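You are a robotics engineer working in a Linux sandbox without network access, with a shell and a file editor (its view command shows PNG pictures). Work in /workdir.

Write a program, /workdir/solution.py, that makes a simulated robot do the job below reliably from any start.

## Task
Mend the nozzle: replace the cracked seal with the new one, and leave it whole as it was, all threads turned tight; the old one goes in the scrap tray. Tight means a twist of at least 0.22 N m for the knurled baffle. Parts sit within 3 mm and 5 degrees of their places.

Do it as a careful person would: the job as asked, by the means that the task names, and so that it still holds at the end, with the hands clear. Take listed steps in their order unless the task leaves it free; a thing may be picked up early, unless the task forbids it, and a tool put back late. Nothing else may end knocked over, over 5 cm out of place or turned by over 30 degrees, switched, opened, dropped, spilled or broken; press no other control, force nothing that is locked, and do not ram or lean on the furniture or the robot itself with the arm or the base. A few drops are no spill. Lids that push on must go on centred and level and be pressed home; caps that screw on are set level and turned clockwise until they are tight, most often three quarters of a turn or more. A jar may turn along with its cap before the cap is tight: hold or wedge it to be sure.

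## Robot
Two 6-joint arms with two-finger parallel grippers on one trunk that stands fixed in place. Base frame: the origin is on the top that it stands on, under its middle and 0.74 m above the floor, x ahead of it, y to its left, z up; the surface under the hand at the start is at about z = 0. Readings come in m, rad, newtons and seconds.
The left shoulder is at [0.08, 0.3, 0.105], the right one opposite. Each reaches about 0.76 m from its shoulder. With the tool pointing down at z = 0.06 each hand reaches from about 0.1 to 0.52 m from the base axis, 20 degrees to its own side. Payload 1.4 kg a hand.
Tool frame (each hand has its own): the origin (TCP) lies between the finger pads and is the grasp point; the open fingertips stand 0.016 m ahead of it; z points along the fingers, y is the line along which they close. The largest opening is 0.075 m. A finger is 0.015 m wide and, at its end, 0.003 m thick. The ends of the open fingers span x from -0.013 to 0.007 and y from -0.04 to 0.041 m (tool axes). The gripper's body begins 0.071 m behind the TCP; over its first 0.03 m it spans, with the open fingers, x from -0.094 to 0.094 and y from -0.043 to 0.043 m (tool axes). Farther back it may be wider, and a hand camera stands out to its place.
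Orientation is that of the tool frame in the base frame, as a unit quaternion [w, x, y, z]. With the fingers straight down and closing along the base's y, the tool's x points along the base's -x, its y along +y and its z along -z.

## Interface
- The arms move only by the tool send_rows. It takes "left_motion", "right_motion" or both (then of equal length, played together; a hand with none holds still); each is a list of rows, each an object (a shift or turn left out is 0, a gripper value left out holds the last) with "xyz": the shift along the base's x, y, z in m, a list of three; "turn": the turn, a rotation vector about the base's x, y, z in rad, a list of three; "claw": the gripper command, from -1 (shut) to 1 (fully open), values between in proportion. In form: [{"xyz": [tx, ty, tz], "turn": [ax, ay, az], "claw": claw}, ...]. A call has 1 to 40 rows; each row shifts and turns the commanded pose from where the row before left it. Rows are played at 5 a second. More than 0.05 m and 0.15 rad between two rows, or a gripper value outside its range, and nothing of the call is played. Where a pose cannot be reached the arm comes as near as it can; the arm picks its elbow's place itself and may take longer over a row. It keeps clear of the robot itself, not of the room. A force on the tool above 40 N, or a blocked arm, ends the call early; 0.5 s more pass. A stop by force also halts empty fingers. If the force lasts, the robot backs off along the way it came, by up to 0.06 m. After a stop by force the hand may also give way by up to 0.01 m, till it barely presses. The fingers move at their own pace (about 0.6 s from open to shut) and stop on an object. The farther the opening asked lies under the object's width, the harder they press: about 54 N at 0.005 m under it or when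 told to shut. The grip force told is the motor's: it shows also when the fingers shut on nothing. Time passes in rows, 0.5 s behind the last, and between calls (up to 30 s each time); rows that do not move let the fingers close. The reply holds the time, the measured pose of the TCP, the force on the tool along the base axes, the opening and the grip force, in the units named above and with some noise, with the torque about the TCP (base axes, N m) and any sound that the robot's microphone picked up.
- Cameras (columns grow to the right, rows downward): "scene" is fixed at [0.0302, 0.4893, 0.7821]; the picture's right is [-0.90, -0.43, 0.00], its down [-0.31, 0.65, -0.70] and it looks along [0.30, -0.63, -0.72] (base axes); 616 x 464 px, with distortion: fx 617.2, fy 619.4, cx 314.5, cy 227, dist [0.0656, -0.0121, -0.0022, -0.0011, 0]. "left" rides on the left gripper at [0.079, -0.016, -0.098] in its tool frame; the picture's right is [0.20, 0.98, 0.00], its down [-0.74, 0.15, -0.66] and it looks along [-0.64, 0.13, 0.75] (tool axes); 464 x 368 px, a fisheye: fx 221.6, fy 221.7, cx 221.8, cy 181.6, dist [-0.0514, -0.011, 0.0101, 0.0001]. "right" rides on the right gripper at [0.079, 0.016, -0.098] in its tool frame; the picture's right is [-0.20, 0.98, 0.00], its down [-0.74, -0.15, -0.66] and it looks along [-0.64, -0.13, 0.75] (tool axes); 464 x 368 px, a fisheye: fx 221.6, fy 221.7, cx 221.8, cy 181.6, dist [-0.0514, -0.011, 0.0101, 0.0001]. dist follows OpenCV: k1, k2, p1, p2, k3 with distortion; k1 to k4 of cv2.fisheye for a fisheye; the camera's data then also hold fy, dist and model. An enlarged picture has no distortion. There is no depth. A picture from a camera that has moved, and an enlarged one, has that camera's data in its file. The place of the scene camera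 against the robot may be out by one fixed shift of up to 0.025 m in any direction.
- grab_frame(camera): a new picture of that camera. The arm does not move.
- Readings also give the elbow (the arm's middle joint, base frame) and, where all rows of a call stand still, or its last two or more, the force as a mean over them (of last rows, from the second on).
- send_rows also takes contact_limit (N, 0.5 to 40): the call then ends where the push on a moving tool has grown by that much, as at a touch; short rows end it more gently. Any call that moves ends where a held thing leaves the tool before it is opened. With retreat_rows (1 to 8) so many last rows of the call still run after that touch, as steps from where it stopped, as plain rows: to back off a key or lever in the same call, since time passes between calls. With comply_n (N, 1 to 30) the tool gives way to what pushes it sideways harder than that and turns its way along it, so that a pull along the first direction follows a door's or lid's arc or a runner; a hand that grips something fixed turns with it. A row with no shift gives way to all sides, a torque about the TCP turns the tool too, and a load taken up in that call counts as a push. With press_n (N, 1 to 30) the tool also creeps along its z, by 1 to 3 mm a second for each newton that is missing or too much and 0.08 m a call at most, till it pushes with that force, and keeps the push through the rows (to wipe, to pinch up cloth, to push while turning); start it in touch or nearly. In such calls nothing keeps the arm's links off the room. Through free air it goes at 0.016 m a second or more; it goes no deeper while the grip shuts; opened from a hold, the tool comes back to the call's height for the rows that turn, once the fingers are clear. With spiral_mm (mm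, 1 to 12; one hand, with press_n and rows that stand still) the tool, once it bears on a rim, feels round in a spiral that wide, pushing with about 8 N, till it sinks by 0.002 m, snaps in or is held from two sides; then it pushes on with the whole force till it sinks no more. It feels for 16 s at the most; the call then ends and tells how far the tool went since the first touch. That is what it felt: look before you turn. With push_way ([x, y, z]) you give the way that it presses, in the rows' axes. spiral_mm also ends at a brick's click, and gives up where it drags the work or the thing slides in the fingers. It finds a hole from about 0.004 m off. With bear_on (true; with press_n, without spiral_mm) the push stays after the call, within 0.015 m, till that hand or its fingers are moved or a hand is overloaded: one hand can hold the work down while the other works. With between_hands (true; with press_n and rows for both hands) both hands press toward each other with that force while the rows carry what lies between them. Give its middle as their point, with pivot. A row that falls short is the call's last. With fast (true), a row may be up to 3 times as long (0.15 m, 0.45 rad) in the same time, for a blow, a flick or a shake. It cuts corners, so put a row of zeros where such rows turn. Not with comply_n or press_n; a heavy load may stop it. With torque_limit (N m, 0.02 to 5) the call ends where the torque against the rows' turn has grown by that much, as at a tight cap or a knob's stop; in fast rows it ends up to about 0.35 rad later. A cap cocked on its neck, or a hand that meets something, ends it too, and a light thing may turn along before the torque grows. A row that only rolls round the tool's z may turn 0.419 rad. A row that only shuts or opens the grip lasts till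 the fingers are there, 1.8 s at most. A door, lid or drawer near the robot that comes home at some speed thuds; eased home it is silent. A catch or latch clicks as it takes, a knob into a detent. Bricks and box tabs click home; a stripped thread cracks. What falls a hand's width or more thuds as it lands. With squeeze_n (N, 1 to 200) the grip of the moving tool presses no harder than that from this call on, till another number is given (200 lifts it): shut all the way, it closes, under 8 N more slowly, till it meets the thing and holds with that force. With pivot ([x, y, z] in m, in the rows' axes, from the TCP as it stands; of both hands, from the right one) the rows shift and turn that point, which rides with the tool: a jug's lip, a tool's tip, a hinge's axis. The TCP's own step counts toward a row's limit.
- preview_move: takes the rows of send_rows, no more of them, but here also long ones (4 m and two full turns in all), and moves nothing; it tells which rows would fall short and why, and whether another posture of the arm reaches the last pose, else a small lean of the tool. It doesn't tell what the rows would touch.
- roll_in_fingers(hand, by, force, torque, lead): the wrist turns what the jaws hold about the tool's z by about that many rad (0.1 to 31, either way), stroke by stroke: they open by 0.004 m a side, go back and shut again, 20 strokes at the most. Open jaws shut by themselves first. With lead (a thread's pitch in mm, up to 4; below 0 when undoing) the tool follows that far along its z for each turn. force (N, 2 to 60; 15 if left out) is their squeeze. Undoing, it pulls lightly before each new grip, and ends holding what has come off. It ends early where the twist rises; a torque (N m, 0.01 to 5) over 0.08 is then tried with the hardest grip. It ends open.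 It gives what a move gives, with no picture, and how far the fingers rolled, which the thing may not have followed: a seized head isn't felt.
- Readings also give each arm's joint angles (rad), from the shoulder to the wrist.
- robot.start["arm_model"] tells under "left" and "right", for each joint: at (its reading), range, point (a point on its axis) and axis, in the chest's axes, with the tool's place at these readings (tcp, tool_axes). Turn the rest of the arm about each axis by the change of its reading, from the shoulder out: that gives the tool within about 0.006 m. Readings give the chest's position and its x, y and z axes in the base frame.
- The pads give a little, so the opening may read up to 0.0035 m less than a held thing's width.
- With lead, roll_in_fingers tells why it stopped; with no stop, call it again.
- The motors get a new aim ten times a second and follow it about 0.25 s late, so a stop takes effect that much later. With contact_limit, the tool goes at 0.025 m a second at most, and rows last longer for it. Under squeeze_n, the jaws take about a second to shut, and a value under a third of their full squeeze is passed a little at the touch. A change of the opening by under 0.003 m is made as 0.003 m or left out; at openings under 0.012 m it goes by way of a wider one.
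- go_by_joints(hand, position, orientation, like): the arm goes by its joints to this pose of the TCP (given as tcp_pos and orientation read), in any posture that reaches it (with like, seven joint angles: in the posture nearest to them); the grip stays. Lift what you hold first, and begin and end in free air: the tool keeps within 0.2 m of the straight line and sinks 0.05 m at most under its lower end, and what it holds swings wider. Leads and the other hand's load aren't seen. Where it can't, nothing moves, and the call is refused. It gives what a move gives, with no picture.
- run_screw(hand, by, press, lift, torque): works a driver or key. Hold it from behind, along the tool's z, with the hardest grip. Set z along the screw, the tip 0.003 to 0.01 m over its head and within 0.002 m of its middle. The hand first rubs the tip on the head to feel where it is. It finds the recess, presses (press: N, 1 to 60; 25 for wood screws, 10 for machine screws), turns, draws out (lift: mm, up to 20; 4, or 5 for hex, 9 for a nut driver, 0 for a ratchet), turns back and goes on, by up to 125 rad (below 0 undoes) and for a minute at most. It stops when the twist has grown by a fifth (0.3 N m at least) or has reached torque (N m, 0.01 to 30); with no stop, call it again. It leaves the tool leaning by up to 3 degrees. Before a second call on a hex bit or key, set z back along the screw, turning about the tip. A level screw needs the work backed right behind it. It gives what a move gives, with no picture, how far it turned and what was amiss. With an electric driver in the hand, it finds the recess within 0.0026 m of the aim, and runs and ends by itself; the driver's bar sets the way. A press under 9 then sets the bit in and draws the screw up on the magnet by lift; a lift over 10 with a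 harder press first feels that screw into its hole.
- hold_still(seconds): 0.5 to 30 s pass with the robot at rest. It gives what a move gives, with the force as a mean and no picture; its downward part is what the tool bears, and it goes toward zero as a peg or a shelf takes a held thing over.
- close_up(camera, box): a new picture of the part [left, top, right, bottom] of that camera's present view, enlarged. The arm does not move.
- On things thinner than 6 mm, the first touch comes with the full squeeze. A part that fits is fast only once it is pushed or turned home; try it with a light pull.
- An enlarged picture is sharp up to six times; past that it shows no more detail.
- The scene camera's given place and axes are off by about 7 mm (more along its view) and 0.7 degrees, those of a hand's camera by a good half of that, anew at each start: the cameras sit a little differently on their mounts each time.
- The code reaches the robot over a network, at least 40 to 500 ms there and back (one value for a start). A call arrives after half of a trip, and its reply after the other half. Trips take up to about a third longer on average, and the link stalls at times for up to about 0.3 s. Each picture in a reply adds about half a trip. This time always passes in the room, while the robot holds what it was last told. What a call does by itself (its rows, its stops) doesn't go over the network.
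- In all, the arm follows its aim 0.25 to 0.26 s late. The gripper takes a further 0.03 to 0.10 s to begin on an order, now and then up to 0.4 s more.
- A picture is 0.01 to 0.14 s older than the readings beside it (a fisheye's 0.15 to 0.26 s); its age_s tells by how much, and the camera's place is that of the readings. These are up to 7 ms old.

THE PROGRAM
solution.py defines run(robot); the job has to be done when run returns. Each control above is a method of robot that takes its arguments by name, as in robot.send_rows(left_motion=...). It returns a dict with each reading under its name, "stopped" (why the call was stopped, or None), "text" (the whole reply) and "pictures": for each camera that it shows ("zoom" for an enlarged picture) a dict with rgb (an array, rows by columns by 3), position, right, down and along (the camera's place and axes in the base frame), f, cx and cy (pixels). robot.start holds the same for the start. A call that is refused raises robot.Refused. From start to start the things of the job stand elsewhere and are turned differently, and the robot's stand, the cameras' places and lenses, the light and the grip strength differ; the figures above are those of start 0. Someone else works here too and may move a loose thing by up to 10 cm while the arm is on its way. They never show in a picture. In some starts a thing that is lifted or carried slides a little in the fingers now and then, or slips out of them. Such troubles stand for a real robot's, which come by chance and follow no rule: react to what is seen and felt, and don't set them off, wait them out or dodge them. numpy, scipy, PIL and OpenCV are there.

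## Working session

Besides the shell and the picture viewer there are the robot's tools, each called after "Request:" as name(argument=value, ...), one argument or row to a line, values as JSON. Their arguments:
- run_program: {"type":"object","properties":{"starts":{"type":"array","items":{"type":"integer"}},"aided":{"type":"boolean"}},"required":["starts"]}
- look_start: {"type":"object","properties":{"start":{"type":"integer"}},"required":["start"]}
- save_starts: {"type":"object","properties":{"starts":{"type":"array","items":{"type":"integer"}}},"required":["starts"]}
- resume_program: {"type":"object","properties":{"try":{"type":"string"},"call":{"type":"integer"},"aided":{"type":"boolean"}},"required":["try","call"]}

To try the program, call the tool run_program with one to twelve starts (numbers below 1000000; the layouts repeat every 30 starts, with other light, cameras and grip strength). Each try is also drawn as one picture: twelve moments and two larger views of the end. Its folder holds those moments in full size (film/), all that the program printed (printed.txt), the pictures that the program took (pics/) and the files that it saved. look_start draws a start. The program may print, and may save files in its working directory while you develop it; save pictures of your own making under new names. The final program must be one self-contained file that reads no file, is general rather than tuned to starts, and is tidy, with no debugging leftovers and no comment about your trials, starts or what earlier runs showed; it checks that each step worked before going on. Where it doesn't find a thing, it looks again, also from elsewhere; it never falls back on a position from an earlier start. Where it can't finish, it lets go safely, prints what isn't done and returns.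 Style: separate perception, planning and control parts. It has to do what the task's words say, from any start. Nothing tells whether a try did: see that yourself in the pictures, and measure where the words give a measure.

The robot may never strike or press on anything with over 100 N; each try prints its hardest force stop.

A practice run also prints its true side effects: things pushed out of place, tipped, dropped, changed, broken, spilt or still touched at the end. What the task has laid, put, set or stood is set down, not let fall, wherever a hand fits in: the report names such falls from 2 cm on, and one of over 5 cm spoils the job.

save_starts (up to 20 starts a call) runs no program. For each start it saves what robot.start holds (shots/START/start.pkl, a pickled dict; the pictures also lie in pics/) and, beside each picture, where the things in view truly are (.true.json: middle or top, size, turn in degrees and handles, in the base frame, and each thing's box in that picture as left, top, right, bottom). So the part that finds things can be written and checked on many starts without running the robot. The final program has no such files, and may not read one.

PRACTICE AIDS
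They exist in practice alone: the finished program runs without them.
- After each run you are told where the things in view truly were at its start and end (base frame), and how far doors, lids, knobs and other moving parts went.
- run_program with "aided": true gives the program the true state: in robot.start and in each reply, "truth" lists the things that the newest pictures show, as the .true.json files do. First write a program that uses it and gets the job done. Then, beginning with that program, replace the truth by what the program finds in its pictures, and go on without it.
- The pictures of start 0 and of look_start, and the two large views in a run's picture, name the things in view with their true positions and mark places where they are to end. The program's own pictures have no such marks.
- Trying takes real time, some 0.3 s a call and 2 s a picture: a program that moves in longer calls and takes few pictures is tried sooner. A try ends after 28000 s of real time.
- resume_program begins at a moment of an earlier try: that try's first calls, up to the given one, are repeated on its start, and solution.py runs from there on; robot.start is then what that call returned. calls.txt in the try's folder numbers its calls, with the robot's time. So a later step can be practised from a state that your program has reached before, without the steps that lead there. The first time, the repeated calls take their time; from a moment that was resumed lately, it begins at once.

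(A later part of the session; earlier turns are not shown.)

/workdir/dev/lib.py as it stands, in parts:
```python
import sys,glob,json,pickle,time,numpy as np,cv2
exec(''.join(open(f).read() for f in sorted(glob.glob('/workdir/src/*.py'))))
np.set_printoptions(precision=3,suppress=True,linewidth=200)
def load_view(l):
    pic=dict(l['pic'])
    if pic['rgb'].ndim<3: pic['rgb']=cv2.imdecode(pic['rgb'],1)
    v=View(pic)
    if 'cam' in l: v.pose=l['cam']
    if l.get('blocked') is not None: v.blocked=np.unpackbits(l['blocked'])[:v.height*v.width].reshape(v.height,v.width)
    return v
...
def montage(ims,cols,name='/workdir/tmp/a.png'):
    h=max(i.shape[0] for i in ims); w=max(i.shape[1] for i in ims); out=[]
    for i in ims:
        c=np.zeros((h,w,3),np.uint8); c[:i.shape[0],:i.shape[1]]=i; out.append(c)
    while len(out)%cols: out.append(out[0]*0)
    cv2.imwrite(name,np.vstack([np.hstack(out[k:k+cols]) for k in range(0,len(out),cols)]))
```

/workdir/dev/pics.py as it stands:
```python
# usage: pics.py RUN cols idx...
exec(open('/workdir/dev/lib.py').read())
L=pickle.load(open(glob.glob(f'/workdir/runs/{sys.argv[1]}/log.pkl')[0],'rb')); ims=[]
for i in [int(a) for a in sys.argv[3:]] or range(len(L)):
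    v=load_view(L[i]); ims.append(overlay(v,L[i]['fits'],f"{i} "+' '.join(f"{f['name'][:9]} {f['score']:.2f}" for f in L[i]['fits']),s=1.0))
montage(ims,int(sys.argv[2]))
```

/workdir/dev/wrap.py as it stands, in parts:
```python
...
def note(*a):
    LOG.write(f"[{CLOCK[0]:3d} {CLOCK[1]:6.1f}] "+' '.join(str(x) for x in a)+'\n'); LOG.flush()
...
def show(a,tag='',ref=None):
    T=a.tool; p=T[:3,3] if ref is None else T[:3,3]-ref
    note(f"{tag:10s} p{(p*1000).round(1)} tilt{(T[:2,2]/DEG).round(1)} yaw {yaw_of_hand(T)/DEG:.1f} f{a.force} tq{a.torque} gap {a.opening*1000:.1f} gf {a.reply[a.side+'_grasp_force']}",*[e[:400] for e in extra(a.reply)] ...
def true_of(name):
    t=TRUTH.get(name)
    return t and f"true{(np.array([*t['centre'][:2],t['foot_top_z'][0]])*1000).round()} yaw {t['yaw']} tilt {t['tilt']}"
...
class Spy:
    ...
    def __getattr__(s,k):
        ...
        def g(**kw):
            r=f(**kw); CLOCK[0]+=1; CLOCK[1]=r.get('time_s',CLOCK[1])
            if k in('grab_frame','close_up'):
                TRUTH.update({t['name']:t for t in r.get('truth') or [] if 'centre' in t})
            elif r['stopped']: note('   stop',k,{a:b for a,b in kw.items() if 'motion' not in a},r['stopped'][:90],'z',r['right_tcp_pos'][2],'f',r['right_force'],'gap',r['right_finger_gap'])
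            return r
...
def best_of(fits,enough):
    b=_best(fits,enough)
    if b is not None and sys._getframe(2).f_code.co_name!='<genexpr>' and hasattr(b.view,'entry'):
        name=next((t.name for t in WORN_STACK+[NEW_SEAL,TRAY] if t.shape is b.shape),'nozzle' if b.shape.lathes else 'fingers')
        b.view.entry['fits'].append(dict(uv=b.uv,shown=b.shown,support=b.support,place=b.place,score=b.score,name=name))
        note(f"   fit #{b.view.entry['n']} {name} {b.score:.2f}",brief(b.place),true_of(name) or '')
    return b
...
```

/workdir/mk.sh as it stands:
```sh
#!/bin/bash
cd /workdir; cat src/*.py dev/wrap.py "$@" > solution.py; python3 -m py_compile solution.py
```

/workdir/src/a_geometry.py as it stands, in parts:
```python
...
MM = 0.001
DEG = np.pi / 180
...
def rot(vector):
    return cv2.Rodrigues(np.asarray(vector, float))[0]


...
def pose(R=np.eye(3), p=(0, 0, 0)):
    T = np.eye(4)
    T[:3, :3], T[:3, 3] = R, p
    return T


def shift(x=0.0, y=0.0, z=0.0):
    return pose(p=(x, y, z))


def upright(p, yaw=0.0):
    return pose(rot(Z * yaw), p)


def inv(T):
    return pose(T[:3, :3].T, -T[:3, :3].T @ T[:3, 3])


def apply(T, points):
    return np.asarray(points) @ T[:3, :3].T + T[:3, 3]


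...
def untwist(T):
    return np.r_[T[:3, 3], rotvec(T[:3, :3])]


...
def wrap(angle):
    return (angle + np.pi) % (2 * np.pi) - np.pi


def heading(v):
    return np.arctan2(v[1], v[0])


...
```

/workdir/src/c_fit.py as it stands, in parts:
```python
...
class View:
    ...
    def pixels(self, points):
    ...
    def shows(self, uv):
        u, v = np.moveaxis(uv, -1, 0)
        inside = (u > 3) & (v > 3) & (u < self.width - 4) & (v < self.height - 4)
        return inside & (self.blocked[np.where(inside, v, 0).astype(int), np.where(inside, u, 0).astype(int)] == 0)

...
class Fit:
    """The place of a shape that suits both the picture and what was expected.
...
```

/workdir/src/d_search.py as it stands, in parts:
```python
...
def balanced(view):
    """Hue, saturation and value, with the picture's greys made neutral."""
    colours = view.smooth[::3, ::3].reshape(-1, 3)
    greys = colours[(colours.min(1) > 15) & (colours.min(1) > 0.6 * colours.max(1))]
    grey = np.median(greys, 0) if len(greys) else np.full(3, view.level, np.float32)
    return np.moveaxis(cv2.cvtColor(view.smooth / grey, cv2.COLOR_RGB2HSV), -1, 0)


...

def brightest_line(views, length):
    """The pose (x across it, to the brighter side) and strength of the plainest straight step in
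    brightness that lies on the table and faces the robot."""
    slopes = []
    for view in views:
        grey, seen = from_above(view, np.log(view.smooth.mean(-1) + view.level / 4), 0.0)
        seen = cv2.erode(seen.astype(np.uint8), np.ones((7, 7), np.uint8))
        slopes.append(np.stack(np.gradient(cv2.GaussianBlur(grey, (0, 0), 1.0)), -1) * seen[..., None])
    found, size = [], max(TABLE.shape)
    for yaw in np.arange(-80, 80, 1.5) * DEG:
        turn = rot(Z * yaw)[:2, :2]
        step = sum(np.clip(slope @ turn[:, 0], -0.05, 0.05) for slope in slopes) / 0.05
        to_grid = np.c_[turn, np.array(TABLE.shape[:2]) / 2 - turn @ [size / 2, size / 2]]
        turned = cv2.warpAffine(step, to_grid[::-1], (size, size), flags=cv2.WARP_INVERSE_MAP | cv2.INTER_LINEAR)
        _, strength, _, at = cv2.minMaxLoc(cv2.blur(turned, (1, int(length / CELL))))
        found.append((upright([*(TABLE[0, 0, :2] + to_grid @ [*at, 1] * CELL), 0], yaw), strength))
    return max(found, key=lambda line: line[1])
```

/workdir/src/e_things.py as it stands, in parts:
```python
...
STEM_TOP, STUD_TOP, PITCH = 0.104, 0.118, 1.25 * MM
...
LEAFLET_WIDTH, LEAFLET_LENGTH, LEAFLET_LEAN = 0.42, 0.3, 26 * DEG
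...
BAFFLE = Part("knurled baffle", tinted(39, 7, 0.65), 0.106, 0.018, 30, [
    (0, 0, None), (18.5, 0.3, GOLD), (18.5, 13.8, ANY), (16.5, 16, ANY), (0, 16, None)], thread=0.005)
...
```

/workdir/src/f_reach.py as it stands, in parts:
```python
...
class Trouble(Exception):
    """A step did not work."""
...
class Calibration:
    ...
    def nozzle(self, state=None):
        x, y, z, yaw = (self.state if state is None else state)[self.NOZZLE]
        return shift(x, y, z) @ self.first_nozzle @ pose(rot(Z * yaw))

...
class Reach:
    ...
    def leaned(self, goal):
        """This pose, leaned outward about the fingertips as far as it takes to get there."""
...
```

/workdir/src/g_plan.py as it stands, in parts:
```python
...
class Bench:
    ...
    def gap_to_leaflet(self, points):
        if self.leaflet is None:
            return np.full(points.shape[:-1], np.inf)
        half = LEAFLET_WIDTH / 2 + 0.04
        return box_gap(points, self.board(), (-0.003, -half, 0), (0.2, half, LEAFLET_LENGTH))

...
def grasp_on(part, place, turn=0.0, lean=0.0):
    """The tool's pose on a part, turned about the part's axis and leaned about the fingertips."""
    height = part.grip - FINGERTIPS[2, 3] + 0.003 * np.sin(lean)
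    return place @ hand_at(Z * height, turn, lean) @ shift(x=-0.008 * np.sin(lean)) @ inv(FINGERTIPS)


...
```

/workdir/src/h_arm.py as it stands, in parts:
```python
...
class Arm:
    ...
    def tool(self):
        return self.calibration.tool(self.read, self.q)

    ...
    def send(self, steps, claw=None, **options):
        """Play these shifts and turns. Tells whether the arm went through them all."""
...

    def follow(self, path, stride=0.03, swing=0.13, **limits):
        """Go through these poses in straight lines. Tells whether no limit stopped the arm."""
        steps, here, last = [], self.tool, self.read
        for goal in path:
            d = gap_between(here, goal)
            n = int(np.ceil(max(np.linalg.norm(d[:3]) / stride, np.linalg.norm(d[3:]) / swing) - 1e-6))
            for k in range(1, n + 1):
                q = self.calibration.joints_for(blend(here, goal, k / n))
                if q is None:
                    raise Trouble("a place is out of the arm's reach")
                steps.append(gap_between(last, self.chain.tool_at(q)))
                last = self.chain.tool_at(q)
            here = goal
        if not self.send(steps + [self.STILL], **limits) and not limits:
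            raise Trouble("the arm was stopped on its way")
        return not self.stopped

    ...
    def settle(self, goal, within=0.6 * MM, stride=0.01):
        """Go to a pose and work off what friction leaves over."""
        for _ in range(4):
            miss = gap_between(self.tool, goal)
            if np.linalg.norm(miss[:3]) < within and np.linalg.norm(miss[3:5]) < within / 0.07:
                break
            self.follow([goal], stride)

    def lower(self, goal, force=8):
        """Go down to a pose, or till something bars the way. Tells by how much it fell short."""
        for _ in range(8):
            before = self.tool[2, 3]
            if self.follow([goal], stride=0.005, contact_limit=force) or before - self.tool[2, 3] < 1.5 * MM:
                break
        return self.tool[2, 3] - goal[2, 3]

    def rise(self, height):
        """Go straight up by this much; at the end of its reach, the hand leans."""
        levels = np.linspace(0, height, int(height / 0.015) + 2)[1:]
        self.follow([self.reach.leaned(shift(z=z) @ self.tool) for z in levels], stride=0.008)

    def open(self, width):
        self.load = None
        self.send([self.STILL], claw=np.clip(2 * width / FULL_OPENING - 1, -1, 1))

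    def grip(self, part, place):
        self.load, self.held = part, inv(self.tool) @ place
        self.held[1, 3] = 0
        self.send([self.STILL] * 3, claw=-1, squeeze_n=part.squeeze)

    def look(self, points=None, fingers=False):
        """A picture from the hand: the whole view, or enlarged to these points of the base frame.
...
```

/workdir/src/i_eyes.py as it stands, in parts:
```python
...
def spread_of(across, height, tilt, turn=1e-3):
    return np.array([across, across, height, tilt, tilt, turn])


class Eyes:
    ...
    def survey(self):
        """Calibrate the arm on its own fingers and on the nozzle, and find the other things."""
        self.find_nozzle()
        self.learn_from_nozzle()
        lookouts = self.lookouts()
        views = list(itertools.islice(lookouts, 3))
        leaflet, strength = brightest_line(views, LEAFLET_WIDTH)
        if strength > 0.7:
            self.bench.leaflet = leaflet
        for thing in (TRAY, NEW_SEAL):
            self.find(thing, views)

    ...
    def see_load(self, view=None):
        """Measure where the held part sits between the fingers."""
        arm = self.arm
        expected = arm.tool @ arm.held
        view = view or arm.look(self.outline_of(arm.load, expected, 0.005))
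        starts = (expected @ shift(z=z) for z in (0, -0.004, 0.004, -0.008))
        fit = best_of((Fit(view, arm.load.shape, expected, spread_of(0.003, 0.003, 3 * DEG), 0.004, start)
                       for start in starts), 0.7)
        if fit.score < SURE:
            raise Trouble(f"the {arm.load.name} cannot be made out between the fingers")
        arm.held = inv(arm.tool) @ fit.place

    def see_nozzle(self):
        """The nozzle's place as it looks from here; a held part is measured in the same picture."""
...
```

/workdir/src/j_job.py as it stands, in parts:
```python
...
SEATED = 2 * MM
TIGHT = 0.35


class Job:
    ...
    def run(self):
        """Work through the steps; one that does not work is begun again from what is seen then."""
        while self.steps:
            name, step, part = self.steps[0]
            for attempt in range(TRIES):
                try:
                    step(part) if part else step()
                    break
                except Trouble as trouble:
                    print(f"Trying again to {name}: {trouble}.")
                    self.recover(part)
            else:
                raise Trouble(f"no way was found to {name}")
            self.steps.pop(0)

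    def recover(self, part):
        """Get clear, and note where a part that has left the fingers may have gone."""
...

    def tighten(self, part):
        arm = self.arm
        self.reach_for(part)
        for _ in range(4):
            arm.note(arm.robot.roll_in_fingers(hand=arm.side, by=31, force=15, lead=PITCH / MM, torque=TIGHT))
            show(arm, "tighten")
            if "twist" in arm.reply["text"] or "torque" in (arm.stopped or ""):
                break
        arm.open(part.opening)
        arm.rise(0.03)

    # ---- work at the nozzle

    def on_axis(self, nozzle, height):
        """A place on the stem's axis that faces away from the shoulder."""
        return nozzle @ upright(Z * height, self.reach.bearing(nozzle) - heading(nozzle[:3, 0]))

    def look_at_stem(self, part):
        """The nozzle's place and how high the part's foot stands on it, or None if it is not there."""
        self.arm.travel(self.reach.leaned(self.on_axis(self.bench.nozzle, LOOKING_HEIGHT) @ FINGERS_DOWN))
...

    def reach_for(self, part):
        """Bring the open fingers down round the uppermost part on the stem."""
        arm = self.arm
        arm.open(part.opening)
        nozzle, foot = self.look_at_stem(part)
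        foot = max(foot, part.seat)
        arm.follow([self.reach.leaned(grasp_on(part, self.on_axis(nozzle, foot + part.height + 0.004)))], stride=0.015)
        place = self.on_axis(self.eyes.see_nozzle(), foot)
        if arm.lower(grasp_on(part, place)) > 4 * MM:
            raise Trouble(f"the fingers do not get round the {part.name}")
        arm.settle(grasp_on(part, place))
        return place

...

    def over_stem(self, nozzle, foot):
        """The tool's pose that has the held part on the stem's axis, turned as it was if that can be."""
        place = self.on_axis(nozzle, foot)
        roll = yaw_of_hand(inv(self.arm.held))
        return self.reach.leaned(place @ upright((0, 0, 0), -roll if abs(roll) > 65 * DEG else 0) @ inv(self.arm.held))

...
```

```bash
cd /workdir; cut -c1-420 runs/013_start0/dev.txt; echo; cut -c1-480 runs/013_start10/dev.txt | head -60; grep -h "unscrew  " runs/013_start3/dev.txt | cut -c1-520 | head -4
```

```text
[  3    2.1]    fit #1 fingers 0.98 [ 259.8 -235.6  186. ] tilt[7.3 2.9] yaw -163 
[  3    2.1]    fit #0 nozzle 0.80 [295.8 -57.2   5.1] tilt[-4.6 -0.7] yaw -90 
[  5    6.1]    fit #2 nozzle 0.75 [280.3 -60.5   0.4] tilt[-0.  -0.7] yaw -90 
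[  7    9.9]    fit #3 nozzle 0.78 [281.8 -61.6   0.1] tilt[-0.2 -0.6] yaw -90 
[  9   15.8]    fit #4 nozzle 0.74 [281.5 -62.8   0.7] tilt[-0.1 -0.4] yaw -90 
[ 11   20.0]    fit #5 nozzle 0.86 [283.1 -63.1   0.4] tilt[-0.2 -0.3] yaw -90 
[ 13   23.5]    fit #6 nozzle 0.72 [281.9 -64.1  -0.4] tilt[ 0.  -0.2] yaw -90 
[ 19   36.5] == find scrap tray
[ 21   39.4]    fit #10 scrap tray 0.74 [ 283.  -306.4   -2.4] tilt[0.  0.2] yaw 90 true[ 285. -305.    0.] yaw -90.0 tilt 0
[ 21   39.4] == find new seal
[ 23   46.3]    fit #11 new seal 0.82 [268.5 115.7   2.7] tilt[-0.1 -0.6] yaw 63 true[266. 113.   0.] yaw -42.0 tilt 0
[ 23   46.3]    dq [-0.01  0.34  0.48  4.47 -0.3   0.02] nozzle [282.3 -65.   -0.4] tilt[0. 0.] yaw -90 true[280. -65.  47.] yaw -90.0 tilt 0 leaflet [ 345.6 -228.     0. ] tilt[0. 0.] yaw 4 true[526. -42.   0.] yaw -109.0 tilt 0
[ 23   46.3] == put_aside knurled baffle
[ 23   46.3] == take_off knurled baffle
[ 26   50.6]    fit #12 nozzle 0.75 [282.2 -64.8   0.4] tilt[-0.1 -0.1] yaw -90 
[ 26   50.6]    fit #12 knurled baffle 0.76 [282.  -65.1 106.4] tilt[0.1 0.1] yaw -90 true[280. -65. 106.] yaw -90.0 tilt 0
[ 28   52.0]    fit #13 nozzle 0.76 [281.6 -62.9   0.3] tilt[-0.1 -0.2] yaw -90 
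[ 29   54.1] short 0.2  p[281.4 -62.6 124.5] tilt[0.2 0.3] yaw 47.1 f[3.1 4.1 0.7] tq[-0.01  0.07  0.02] gap 55.1 gf 0.0
[ 30   55.2] == unscrew knurled baffle
[ 31  130.8] unscrew    p[281.5 -63.6 128.7] tilt[-0.  -0.2] yaw 149.5 f[-1.8 -3.1 -1.3] tq[-0.02  0.02  0.07] gap 74.8 gf 0.0 fingers rolled: -3.107 strokes: 5
[ 32  198.8] unscrew    p[284.8 -64.9 131. ] tilt[-0.5 -0.1] yaw 152.8 f[-2.4 -3.9 -1.9] tq[-0.01  0.    0.04] gap 74.5 gf 0.2 fingers rolled: -2.094 strokes: 3
[ 33  248.2]    stop roll_in_fingers {'hand': 'right', 'by': -31, 'force': 30, 'lead': -1.25} the arm has no room for the strokes z 0.1377 f [2.4, 3.8, 2.0] gap 0.0357
[ 33  248.2] unscrew    p[274.5 -62.8 129.9] tilt[-0.3 -0.2] yaw 174.6 f[2.4 3.8 2. ] tq[-0.07  0.11 -0.08] gap 35.7 gf 25.9 fingers rolled: -1.71 strokes: 5 stopped: the arm has no room for the strokes
[ 34  249.4] grip       p[274.5 -62.9 130. ] tilt[-0.2 -0.1] yaw 174.6 f[2.3 5.5 2.9] tq[-0.25  0.15 -0.14] gap 35.7 gf 32.3
[ 36  251.2]    fit #14 knurled baffle 0.05 [278.5 -63.8 120.3] tilt[ 1.9 -1.9] yaw 174 true[280. -65. 107.] yaw -78.0 tilt 0
[ 36  251.2] !! put_aside the knurled baffle cannot be made out between the fingers
[ 36  251.2] == recover knurled baffle
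[ 37  252.8]    stop send_rows {} stopped in row 3 (right hand): the held thing left the tool; the commanded pose is now the z 0.1623 f [-0.3, 0.0, -2.8] gap 0.0146
[ 37  252.8] !! recover the knurled baffle is not between the fingers

[  3    2.7]    fit #1 fingers 0.98 [ 255.6 -233.5  190.3] tilt[6.9 2.9] yaw -163 
[  3    2.7]    fit #0 nozzle 0.78 [270.3 -61.    0.6] tilt[ 0.8 -0.6] yaw -87 
[  5    6.7]    fit #2 nozzle 0.80 [278.7 -58.6   0.4] tilt[ 0.3 -0.6] yaw -87 
[  7   10.6]    fit #3 nozzle 0.84 [281.4 -59.4   0.3] tilt[-0.1 -0.6] yaw -90 
[  9   16.4]    fit #4 nozzle 0.75 [282.2 -61.6   0.7] tilt[-0.2 -0.2] yaw -90 
[ 11   20.6]    fit #5 nozzle 0.86 [282.9 -61.    0.1] tilt[-0.1 -0.3] yaw -90 
[ 13   24.1]    fit #6 nozzle 0.77 [281.8 -63.   -0.3] tilt[ 0. -0.] yaw -90 
[ 19   36.2] == find scrap tray
[ 21   38.9]    fit #10 scrap tray 0.78 [ 283.2 -304.9   -1.2] tilt[-0.2  0.1] yaw 90 true[ 285. -305.    0.] yaw -90.0 tilt 0
[ 21   38.9] == find new seal
[ 23   43.9]    fit #11 new seal 0.89 [328.  161.1  -1.8] tilt[0.1 0.1] yaw 59 true[325. 156.   0.] yaw -56.0 tilt 0
[ 23   43.9]    dq [ 0.01  0.12  0.28 -0.42  1.35  2.37] nozzle [282.  -63.   -0.2] tilt[0. 0.] yaw -90 true[280. -65.  47.] yaw -90.0 tilt 0 leaflet [ 448.4 -269.3    0. ] tilt[0. 0.] yaw 78 true[534. -71.   0.] yaw -97.0 tilt 0
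[ 23   43.9] == put_aside new seal
[ 23   43.9] == pick_up new seal
[ 26   51.1]    fit #12 new seal 0.89 [328.8 161.1   2.3] tilt[-0.3 -0.5] yaw 59 true[325. 156.   0.] yaw -56.0 tilt 0
[ 28   53.4]    fit #13 new seal 0.83 [328.8 160.3   1.6] tilt[-0.2 -0.6] yaw 59 true[325. 156.   0.] yaw -56.0 tilt 0
[ 33   59.2]    stop send_rows {'contact_limit': 8} stopped in row 3 (right hand): the force on the tool changed by as much as was asked; the  z 0.0304 f [0.0, -2.5, -1.8] gap 0.063
[ 34   60.6]    stop send_rows {'contact_limit': 8} stopped in row 4 (right hand): the force on the tool changed by as much as was asked; the  z 0.0261 f [-2.4, -5.6, -2.3] gap 0.063
[ 35   62.1]    stop send_rows {'contact_limit': 8} stopped in row 3 (right hand): the force on the tool changed by as much as was asked; the  z 0.0205 f [-1.6, -0.6, -0.4] gap 0.0628
[ 36   63.1]    stop send_rows {'contact_limit': 8} stopped in row 2 (right hand): the force on the tool changed by as much as was asked; the  z 0.0213 f [2.1, 3.4, 0.9] gap 0.063
[ 36   63.1] short 0.9  p[323.9 157.1  21.7] tilt[24.2 -0.4] yaw -0.6 f[2.1 3.4 0.9] tq[ 0.02 -0.02 -0.02] gap 63.0 gf 0.2 stopped in row 2 (right hand): the force on the tool changed by as much as was asked; the commanded pose now lies on the row's line, as far along as the tool got
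[ 39   67.6] grip       p[325.3 160.3  20.4] tilt[24.7  0.4] yaw -0.9 f[3.3 7.8 5.6] tq[-0.16  0.07 -0.01] gap 44.3 gf 10.3
[ 41   69.7]    fit #14 new seal 0.87 [329.8 162.6  43.5] tilt[-0.7 -1.4] yaw 60 true[326. 159.  41.] yaw -55.0 tilt 1
[ 41   69.7]    held [ -5.2  -0.  -17.3] tilt[24.5  0.2] yaw 63
[ 41   69.7] == set_down new seal
[ 44   79.1]    stop send_rows {'contact_limit': 8} stopped in row 9 (right hand): the force on the tool changed by as much as was asked; the  z 0.019 f [-2.0, -1.4, 1.4] gap 0.0443
[ 45   80.2]    stop send_rows {'contact_limit': 8} stopped in row 2 (right hand): the force on the tool changed by as much as was asked; the  z 0.019 f [-1.8, -0.7, 2.3] gap 0.0443
[ 45   80.2] short 3.1  p[166.1 -15.2  19.4] tilt[ 8.3 22.9] yaw 69.4 f[-1.8 -0.7  2.3] tq[-0.03 -0.14 -0.03] gap 44.3 gf 10.3 stopped in row 2 (right hand): the force on the tool changed by as much as was asked; the commanded pose now lies on the row's line, as far along as the tool got
[ 48   83.7]    fit #15 new seal 0.82 [167.  -12.2   1.4] tilt[-0.1 -0.2] yaw 130 true[165. -17.   0.] yaw 15.0 tilt 0
[ 48   83.7] == put_aside knurled baffle
[ 48   83.7] == take_off knurled baffle
[ 51   90.3]    fit #16 nozzle 0.80 [282.2 -63.5  -0.2] tilt[-0.  0.] yaw -90 
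[ 51   90.3]    fit #16 knurled baffle 0.83 [282.1 -63.5 105.8] tilt[0.1 0.2] yaw -90 true[280. -65. 106.] yaw -90.0 tilt 0
[ 53   91.6]    fit #17 nozzle 0.79 [282.8 -63.4  -0.5] tilt[-0.1 -0. ] yaw -90 
[ 54   93.5] short -0.9 p[283.1 -62.9 122.6] tilt[-0.3 -0.4] yaw 46.7 f[3.9 3.9 1.4] tq[-0.04  0.03  0.  ] gap 54.2 gf 0.1
[ 56   95.5] == unscrew knurled baffle
[ 57  165.8] unscrew    p[283.5 -62.4 123.9] tilt[0. 0.] yaw 163.0 f[-0.6  0.7  0.3] tq[-0.03  0.    0.01] gap 55.1 gf 0.1 fingers rolled: -4.398 strokes: 7
[ 58  236.5] unscrew    p[283.4 -63.8 122.7] tilt[-0.7  0.8] yaw 140.3 f[ 0.9 -0.4 -0.5] tq[-0.01 -0.01 -0.01] gap 55.1 gf 0.0 fingers rolled: -3.316 strokes: 6
[ 59  245.6]    stop roll_in_fingers {'hand': 'right', 'by': -31, 'force': 30, 'lead': -1.25} the grip shut on nothing z 0.1217 f [-0.9, 0.6, -0.4] gap 0.0401
[ 59  245.6] unscrew    p[284.2 -66.1 122.4] tilt[-0.4  0.8] yaw 94.9 f[-0.9  0.6 -0.4] tq[ 0.04 -0.26  0.05] gap 40.1 gf 26.4 fingers rolled: 0.0 strokes: 0 stopped: the grip shut on nothing
[ 60  248.2]    stop roll_in_fingers {'hand': 'right', 'by': -31, 'force': 30, 'lead': -1.25} the jaws are shut, and hold nothing z 0.122 f [2.4, 5.0, 3.8] gap 0.0398
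[ 60  248.2] unscrew    p[284.9 -65.  122.7] tilt[0.1 1. ] yaw 95.0 f[2.4 5.  3.8] tq[-0.15 -0.25  0.07] gap 39.8 gf 25.6 fingers rolled: 0.0 strokes: 0 stopped: the jaws are shut, and hold nothing
[ 61  249.5] grip       p[284.7 -64.8 122.8] tilt[0.3 1.4] yaw 95.0 f[2.7 4.7 3.6] tq[-0.1  -0.11  0.06] gap 39.4 gf 26.5
[ 63  251.3]    fit #18 knurled baffle 0.86 [282.1 -64.6 109.5] tilt[-0.2  0.6] yaw 95 true[280. -65. 107.] yaw -40.0 tilt 0
[ 63  251.3]    held [ -1.2  -0.1 -28.6] tilt[1.9 0.7] yaw -0
[ 63  251.3] == set_down knurled baffle
[ 64  253.6]    stop send_rows {} stopped in row 3 (right hand): the held thing left the tool; the commanded pose is now the z 0.1669 f [0.3, 0.3, 0.3] gap 0.0
[ 64  253.6] !! set_down the knurled baffle is not between the fingers
[ 64  253.6] !! put_aside the knurled baffle is not between the fingers
[ 64  253.6] == recover knurled baffle
[ 66  255.9] == put_aside knurled baffle
[ 66  255.9] == take_off knurled baffle
[ 69  259.6]    fit #19 nozzle 0.66 [282.5 -63.6   1.1] tilt[-0. -0.] yaw -90 
[ 69  259.6]    fit #19 knurled baffle 0.83 [282.3 -63.9 107.3] tilt[0.5 0.5] yaw -90 true[280. -65. 107.] yaw -40.0 tilt 0
[ 71  260.9]    fit #20 nozzle 0.68 [282.8 -63.7   0.4] tilt[0. 0.] yaw -90 
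[ 72  262.8] short -1.4 p[283.4 -63.8 123.1] tilt[-0.4 -0.4] yaw 46.7 f[4.5 4.8 2.2] tq[0.04 0.07 0.01] gap 54.7 gf 0.0
[ 73  263.9] == unscrew knurled baffle
[ 74  355.6] unscrew    p[282.1 -62.1 120.4] tilt[0.4 0.6] yaw 151.3 f[-0.3 -1.1  0.2] tq[0.   0.   0.05] gap 75.1 gf 0.1 fingers rolled: -4.485 strokes: 5
[ 75  387.6]    stop roll_in_fingers {'hand': 'right', 'by': -31, 'force': 30, 'lead': -1.25} the arm has no room for the strokes z 0.1193 f [0.7, 0.9, -0.2] gap 0.0457
[ 75  387.6] unscrew    p[286.4 -62.5 120.4] tilt[-0.2  0.5] yaw 157.7 f[ 0.7  0.9 -0.2] tq[ 0.   -0.05 -0.03] gap 45.7 gf 27.1 fingers rolled: -1.117 strokes: 3 stopped: the arm has no room for the strokes
[ 42  144.9] unscrew    p[ 312.9 -128.9  125.1] tilt[0.1 1. ] yaw 128.3 f[-2.9 -1.1 -1.4] tq[ 0.   -0.02  0.05] gap 55.2 gf 0.0 fingers rolled: -4.887 strokes: 7
[ 43  207.2] unscrew    p[ 314.8 -131.   125.9] tilt[-1.3  0.9] yaw 136.4 f[-1.7 -1.  -1.3] tq[-0.01  0.02  0.02] gap 55.2 gf 0.2 fingers rolled: -4.52 strokes: 5
[ 44  270.1] unscrew    p[ 316.2 -132.7  124.9] tilt[-0.7  1.8] yaw 134.1 f[-1.8 -1.4 -0.8] tq[0.01 0.   0.04] gap 55.2 gf 0.1 fingers rolled: -3.979 strokes: 5
[ 45  342.3] unscrew    p[ 316.3 -132.8  125. ] tilt[-0.7  2.7] yaw 132.6 f[-1.  -1.8 -0.8] tq[0.01 0.02 0.04] gap 55.5 gf 0.0 fingers rolled: -3.718 strokes: 6
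```

```bash
cd /workdir; cat > tmp/q3.py <<'E'
exec(open('/workdir/dev/lib.py').read())
ims=[]
for r in ('013_start0','013_start10'):
    L=pickle.load(open(f'runs/{r}/log.pkl','rb')); vs=[load_view(L[i]) for i in (7,8,9)]
    T,s=brightest_line(vs,.42); print(T[:3,3],heading(T[:3,0])/DEG,s)
    top=0
    for v in vs:
        im=v.rgb[:,:,::-1].copy(); im[v.blocked>0]//=2; im[v.blocked>0]+=np.uint8([60,0,0])
        for p in v.pixels(apply(inv(v.pose)@T,[(0,y,0) for y in np.linspace(-.21,.21,30)])): cv2.circle(im,tuple(int(c) for c in p),2,(0,255,0),-1)
        ims.append(im)
montage(ims,3)
E
python3 tmp/q3.py; grep -h "dq" runs/013*/dev.txt
```

```text
[ 0.346 -0.228  0.   ] 4.0 1.2239395707744625
[ 0.448 -0.269  0.   ] 77.5 1.809278923633352
[ 23   46.3]    dq [-0.01  0.34  0.48  4.47 -0.3   0.02] nozzle [282.3 -65.   -0.4] tilt[0. 0.] yaw -90 true[280. -65.  47.] yaw -90.0 tilt 0 leaflet [ 345.6 -228.     0. ] tilt[0. 0.] yaw 4 true[526. -42.   0.] yaw -109.0 tilt 0
[ 23   43.9]    dq [ 0.01  0.12  0.28 -0.42  1.35  2.37] nozzle [282.  -63.   -0.2] tilt[0. 0.] yaw -90 true[280. -65.  47.] yaw -90.0 tilt 0 leaflet [ 448.4 -269.3    0. ] tilt[0. 0.] yaw 78 true[534. -71.   0.] yaw -97.0 tilt 0
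[ 23   39.8]    dq [-0.    0.21 -0.03 -2.51  1.08 -3.39] nozzle [ 231.7 -113.4   -0.1] tilt[0. 0.] yaw -91 true[ 230. -115.   47.] yaw -90.0 tilt 0 leaflet [ 346.7 -264.5    0. ] tilt[0. 0.] yaw 8 true[ 437. -238.    0.] yaw -81.0 tilt 0
[ 33   65.7]    dq [-0.01  0.29  0.21 -0.67 -1.8  -0.24] nozzle [ 314.2 -131.3    0. ] tilt[0. 0.] yaw -44 true[ 315. -131.   47.] yaw -45.0 tilt 0 leaflet [ 455.1 -180.1    0. ] tilt[0. 0.] yaw 52 true[476.  -7.   0.] yaw -43.0 tilt 0
```

View /workdir/tmp/a.png

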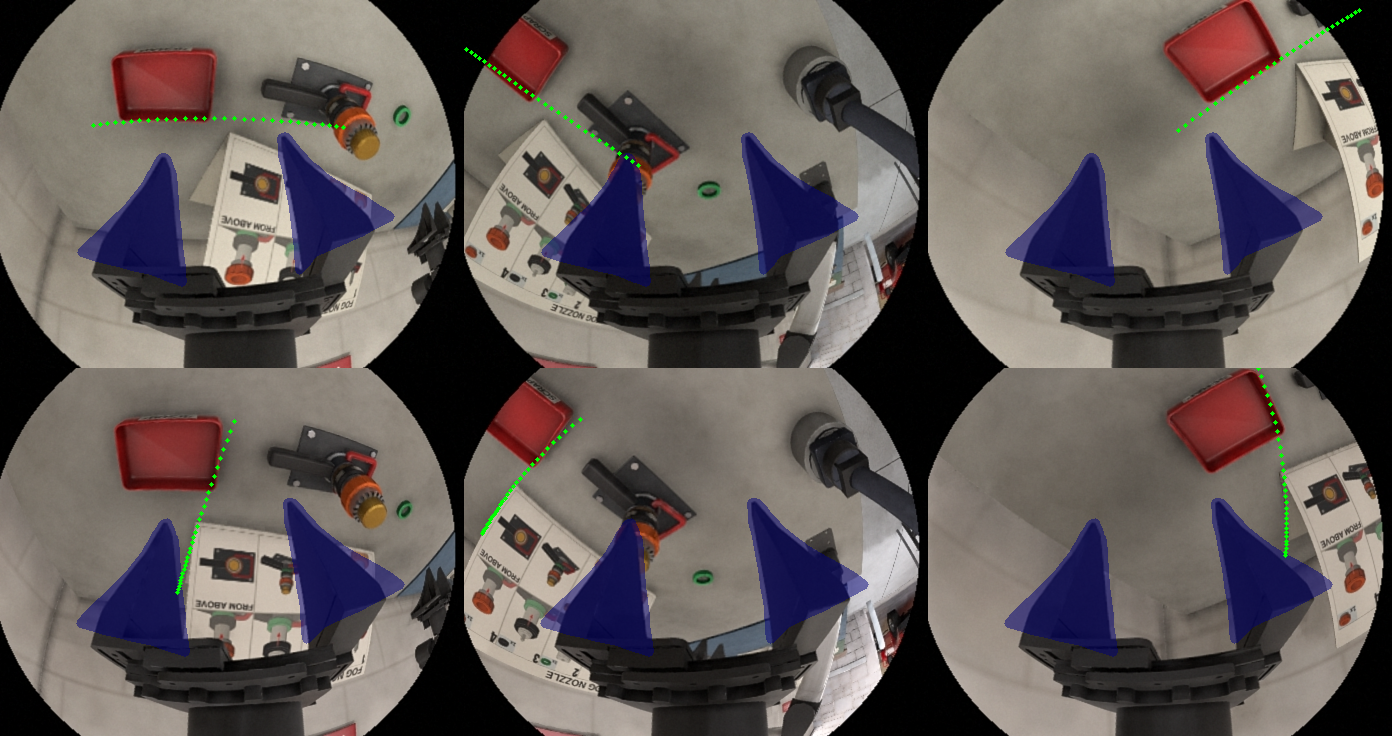

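```bash
cd /workdir; python3 - <<'E'
p='/workdir/src/'
s=open(p+'d_search.py').read()
s=s[:s.index('def brightest_line')]+'''def paper(view):
    return np.clip((balanced(view)[2] - 1.1) / 0.2, 0, 1)


def find_board(views, width, lean, near):
    """The middle of the foot of a white board that leans away from the robot not far from this point
    (x points away), and how plainly its foot and sides show. A grid of places is tried, then a finer one."""
    foot, side = np.linspace(-0.45, 0.45, 14) * width, np.linspace(0.03, 0.22, 6)
    rim = np.array([(0, y, 0, 0, 0, 1) for y in foot] + [(0, s * width / 2, z, 0, -s, 0) for s in (-1, 1) for z in side])
    pictures = [paper(view) for view in views]
    best, span, swing = upright(near), 0.36, 75 * DEG
    for step in (0.015, 0.003):
        cells = best[:3, 3] + np.mgrid[-span:span:step, -span:span:step, 0:1].reshape(3, -1).T * [1, 1, 0]
        found = []
        for yaw in heading(best[:3, 0]) + np.arange(-swing, swing, step / 0.2):
            merit, board = 0, pose(rot(Z * yaw) @ rot(Y * lean))
            pairs = np.stack([apply(board, rim[:, :3] + way * step * rim[:, 3:]) for way in (1, -1)], 1)
            for view, picture in zip(views, pictures):
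                uv = view.pixels(apply(inv(view.pose), cells[:, None, None] + pairs))
                seen = view.shows(uv).all(-1)
                u, v = np.moveaxis((uv * seen[..., None, None]).round().astype(int), -1, 0)
                merit = merit + picture[v, u].sum(1) @ [1, -1]
            found.append((merit.max(), upright(cells[merit.argmax()], yaw)))
        strength, best = max(found, key=lambda entry: entry[0])
        span, swing = 1.5 * step, 1.5 * step / 0.2
    return best, strength / len(rim)


'''
open(p+'d_search.py','w').write(s)
s=open(p+'i_eyes.py').read()
s=s.replace('''brightest_line(views, LEAFLET_WIDTH)
        if strength > 0.7:''','''find_board(views, LEAFLET_WIDTH, LEAFLET_LEAN, self.bench.nozzle[:3, 3])
        if strength > 0.2:''')
open(p+'i_eyes.py','w').write(s)
E
cat > tmp/q3.py <<'E'
exec(open('/workdir/dev/lib.py').read())
ims=[]; cases=[]
for r in sorted(glob.glob('runs/013*')):
    L=pickle.load(open(f'{r}/log.pkl','rb')); cases.append((r,[load_view(L[i]) for i in (7,8,9)],L[10]['truth']))
for n,L in pickle.load(open('tmp/survey.pkl','rb')).items(): cases.append((n,[load_view(l) for l in L if l['tag']=='over'],L[-1]['truth']))
for r,vs,TR in cases:
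    t=time.time(); T,s=find_board(vs,.42,26*DEG,np.array([*TR['flow ring']['centre'][:2],0])); l=TR['leaflet']
    G=upright([*l['centre'][:2],0],l['yaw']*DEG+np.pi/2)@shift(-.091); print(r,untwist(inv(G)@T)[[0,1,5]]*[1e3,1e3,57],round(s,2),round(time.time()-t,1))
E
python3 tmp/q3.py; tail -22 runs/013_start10/dev.txt | cut -c1-250; python3 dev/pics.py 013_start10 4 12 13 14 15 23 24 25 29
```

```text
runs/013_start0 [ 1.531 -2.78   0.292] 0.99 1.8
runs/013_start10 [-0.105 -0.607 -0.531] 1.04 1.5
runs/013_start28 [-1.955 -1.983 -1.059] 0.92 1.4
runs/013_start3 [-0.211  1.77   0.467] 1.16 1.4
0 [-4.236  4.753  2.002] 1.02 1.4
2 [0.814 5.391 0.883] 1.08 1.5
10 [2.507 2.736 0.324] 1.27 1.4
14 [ 4.551 -4.375  0.124] 1.79 1.4
15 [ 4.281 -0.584 -2.222] 1.5 1.4
17 [16.194 -9.085  0.032] 0.98 1.4
18 [0.467 0.541 0.887] 1.41 1.4
21 [ 3.53  -1.207  2.018] 1.27 1.4
24 [ 4.063 -2.55   0.064] 1.28 1.4
28 [-1.016  3.943 -2.769] 0.79 1.4
[107  956.6]    stop roll_in_fingers {'hand': 'right', 'by': -31, 'force': 30, 'lead': -1.25} the grip shut on nothing z 0.122 f [-1.8, -1.8, 0.0] gap 0.0383
[107  956.6] unscrew    p[285.1 -64.5 122.9] tilt[-2.5  0.3] yaw 166.5 f[-1.8 -1.8  0. ] tq[-0.12  0.05 -0.03] gap 38.3 gf 26.6 fingers rolled: -1.484 strokes: 2 stopped: the grip shut on nothing
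[108  957.8] grip       p[285.  -64.5 122.9] tilt[-2.5  0.3] yaw 166.5 f[-2.4 -2.7  0.7] tq[-0.13  0.07 -0.04] gap 38.3 gf 26.8
[110  959.4]    fit #25 knurled baffle 0.43 [286.2 -65.6 133.2] tilt[ 4.4 -3.3] yaw 167 true[279. -67. 127.] yaw 2.0 tilt 3
[110  959.4] !! put_aside the knurled baffle cannot be made out between the fingers
[110  959.4] == recover knurled baffle
[111  961.0] == put_aside knurled baffle
[112  961.0]    fit #26 knurled baffle 0.36 [277.6 -64.6 135.6] tilt[  0.9 -11.2] yaw 168 true[275. -69. 132.] yaw 2.0 tilt 9
[112  961.0] !! put_aside the knurled baffle cannot be made out between the fingers
[112  961.0] == recover knurled baffle
[113  962.3] == put_aside knurled baffle
[114  962.3]    fit #27 knurled baffle 0.36 [277.8 -63.9 136.3] tilt[  1.6 -10. ] yaw 168 true[275. -69. 132.] yaw 2.0 tilt 10
[114  962.3] !! put_aside the knurled baffle cannot be made out between the fingers
[114  962.3] == recover knurled baffle
[115  963.7] == put_aside knurled baffle
[116  963.7]    fit #28 knurled baffle 0.35 [279.7 -62.  140. ] tilt[ 1.5 -9.5] yaw 168 true[276. -67. 136.] yaw 2.0 tilt 10
[116  963.7] !! put_aside the knurled baffle cannot be made out between the fingers
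[116  963.7] == recover knurled baffle
[117  965.1] == put_aside knurled baffle
[118  965.1]    fit #29 knurled baffle 0.37 [278.9 -62.  140.3] tilt[  2.2 -10.1] yaw 168 true[276. -67. 137.] yaw 2.0 tilt 10
[118  965.1] !! put_aside the knurled baffle cannot be made out between the fingers
[118  965.1] == recover knurled baffle
```

View /workdir/tmp/a.png

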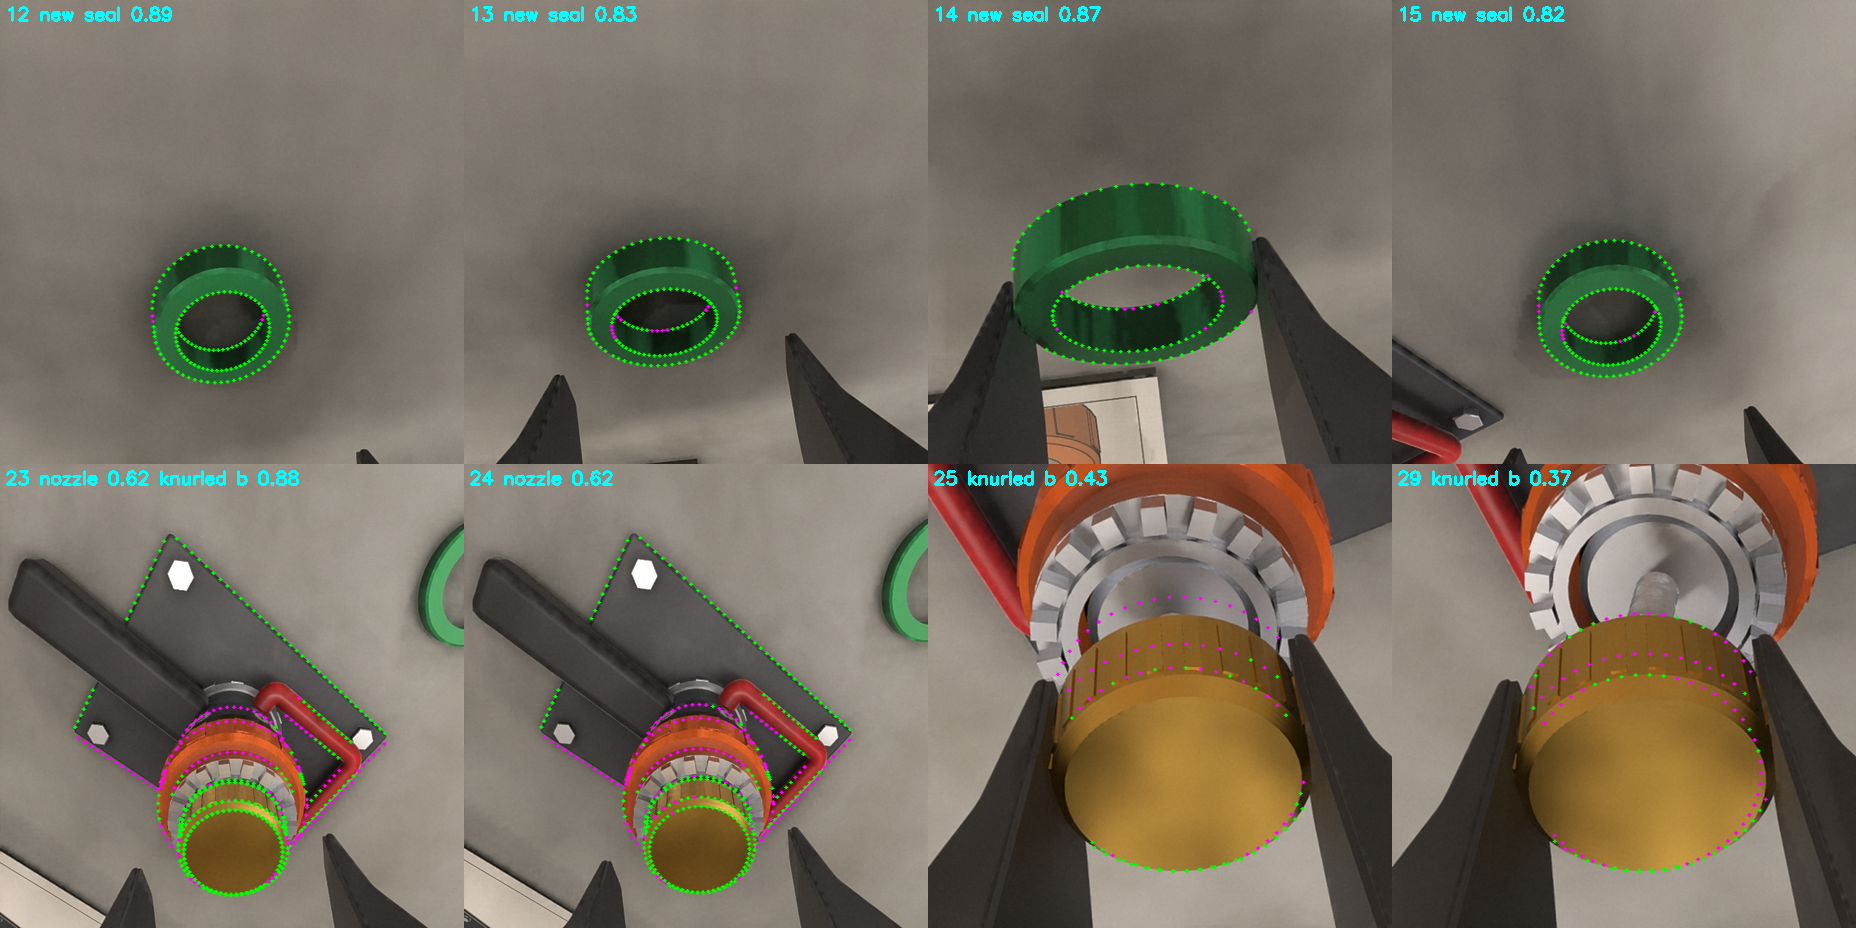

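```bash
cd /workdir; python3 - <<'E'
p='/workdir/src/'
s=open(p+'j_job.py').read()
a=s.index('    def tighten(self, part):'); b=s.index('    # ---- work at the nozzle')
s=s[:a]+'''    def tighten(self, part):
        """Screw the baffle down stroke by stroke, till the wrist feels it go tight."""
        arm = self.arm
        nozzle, foot = self.reach_for(part, STROKE)
        for _ in range(MOST_STROKES):
            self.grip_for_stroke(part, nozzle, foot, STROKE)
            through = arm.follow(self.stroke(part, nozzle, foot, STROKE, -STROKE), torque_limit=TIGHT)
            show(arm, "stroke", nozzle[:3, 3])
            foot = max(foot - PITCH * STROKE / np.pi, part.seat)
            if not through:
                break
            arm.open(part.opening)
        arm.open(part.opening)
        arm.rise(0.03)

'''+s[b:]
a=s.index('    def reach_for(self, part):'); b=s.index('    def over_stem(')
s=s[:a]+'''    def reach_for(self, part, roll=0.0):
        """Bring the open fingers down round the uppermost part on the stem."""
        arm = self.arm
        arm.open(part.opening)
        nozzle, foot = self.look_at_stem(part)
        foot = max(foot, part.seat)
        arm.follow([self.reach.leaned(grasp_on(part, self.on_axis(nozzle, foot + part.height + 0.004)))], stride=0.015)
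        nozzle = self.eyes.see_nozzle()
        if arm.lower(grasp_on(part, self.on_axis(nozzle, foot))) > 4 * MM:
            raise Trouble(f"the fingers do not get round the {part.name}")
        return nozzle, foot

    def take_off(self, part):
        arm = self.arm
        nozzle, foot = self.reach_for(part)
        if part.thread:
            self.unscrew(part, nozzle, foot)
        else:
            arm.settle(grasp_on(part, self.on_axis(nozzle, foot)))
            arm.grip(part, self.on_axis(nozzle, foot))
        self.bench.stack.remove(part)
        arm.rise(STUD_TOP + 0.008 - (arm.tool @ arm.held)[2, 3])

    def stroke(self, part, nozzle, foot, first, last):
        """The hand's poses as it turns the baffle from one roll to another and follows the thread."""
        return [grasp_on(part, self.on_axis(nozzle, foot + PITCH * (roll - first) / (2 * np.pi)), roll)
                for roll in np.linspace(first, last, 3)[1:]]

    def grip_for_stroke(self, part, nozzle, foot, roll):
        arm, place = self.arm, self.on_axis(nozzle, foot)
        arm.follow([grasp_on(part, place), grasp_on(part, place, roll)], swing=0.3, fast=True)
        arm.settle(grasp_on(part, place, roll))
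        arm.grip(part, place @ upright((0, 0, 0), roll))

    def unscrew(self, part, nozzle, foot):
        """Turn the baffle back stroke by stroke, till it follows a light pull."""
        arm = self.arm
        for _ in range(MOST_STROKES):
            self.grip_for_stroke(part, nozzle, foot, -STROKE)
            path = self.stroke(part, nozzle, foot, -STROKE, STROKE)
            arm.follow(path)
            show(arm, "stroke", nozzle[:3, 3])
            foot = min(foot + PITCH * STROKE / np.pi, part.seat + part.thread)
            if foot > part.seat + 0.8 * part.thread:
                before = arm.tool[2, 3]
                arm.follow([shift(z=0.006) @ arm.tool], stride=0.002, contact_limit=10)
                show(arm, "pull", nozzle[:3, 3])
                if arm.tool[2, 3] - before > 3 * MM:
                    return
                arm.follow(path[-1:])
            arm.open(part.opening)
        raise Trouble(f"the {part.name} does not come off")

'''+s[b:]
s=s.replace("TIGHT = 0.35\n","TIGHT = 0.2\nSTROKE, MOST_STROKES = 1.9, 12\n")
s=s.replace('''                try:
                    step(part) if part else step()
                    break
                except Trouble as trouble:
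                    print(f"Trying again to {name}: {trouble}.")
                    self.recover(part)
''','''                try:
                    if attempt:
                        self.recover(part)
                    step(part) if part else step()
                    break
                except Trouble as trouble:
                    print(f"Trying to {name}: {trouble}.")
''')
s=s.replace("    def reach_for(self, part, roll=0.0):","    def reach_for(self, part):").replace("self.reach_for(part, STROKE)","self.reach_for(part)")
open(p+'j_job.py','w').write(s)
s=open(p+'h_arm.py').read()
s=s.replace("def lower(self, goal, force=8)","def lower(self, goal, force=12)")
s=s.replace("def follow(self, path, stride=0.03, swing=0.13, **limits):","def follow(self, path, stride=0.03, swing=0.13, fast=False, **limits):").replace("steps + [self.STILL], **limits)","steps + [self.STILL], fast=fast, **limits)")
open(p+'h_arm.py','w').write(s)
s=open(p+'i_eyes.py').read()
s=s.replace('''        starts = (expected @ shift(z=z) for z in (0, -0.004, 0.004, -0.008))
        fit = best_of((Fit(view, arm.load.shape, expected, spread_of(0.003, 0.003, 3 * DEG), 0.004, start)
                       for start in starts), 0.7)
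''','''        slides = sorted(itertools.product((0, -0.004, 0.004, -0.008, 0.008), repeat=2), key=np.linalg.norm)
        starts = (arm.tool @ shift(x, 0, z) @ arm.held for x, z in slides)
        fit = best_of((Fit(view, arm.load.shape, start, spread_of(0.003, 0.003, 3 * DEG)) for start in starts), 0.7)
''')
open(p+'i_eyes.py','w').write(s)
s=open(p+'g_plan.py').read()
s=s.replace("LEAFLET_WIDTH / 2 + 0.04","LEAFLET_WIDTH / 2 + 0.015")
open(p+'g_plan.py','w').write(s)
s=open('/workdir/dev/wrap.py').read()
s=s.replace('''            r=f(**kw); CLOCK[0]+=1;''','''            if CLOCK[1]>LIMIT[0]: raise RuntimeError('dev time limit')
            r=f(**kw); CLOCK[0]+=1;''').replace("JOB=[]","JOB=[]; LIMIT=[900]")
open('/workdir/dev/wrap.py','w').write(s)
E
cat > dev/t1.py <<'E'
def after_job(job):
    if job.steps: return
    LIMIT[0]+=300
    a=job.arm; part=BAFFLE; nozzle,foot=job.reach_for(part); part.squeeze=50
    job.grip_for_stroke(part,nozzle,foot,0.0); place=job.on_axis(nozzle,foot); note('breakaway test')
    for k in range(14):
        a.send([[0,0,0,0,0,0.03],a.STILL,a.STILL]); a.look(); show(a,f'undo {k}',nozzle[:3,3]); note(true_of(part.name))
    note('strip test')
    for k in range(36):
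        a.send([[0,0,0,0,0,-0.04],a.STILL,a.STILL])
        if k%3==0: a.look(); note(true_of(part.name))
        show(a,f'do {k}',nozzle[:3,3])
    a.open(.06); a.rise(.03)
E
./mk.sh dev/t1.py
```

```text
(no output)
```

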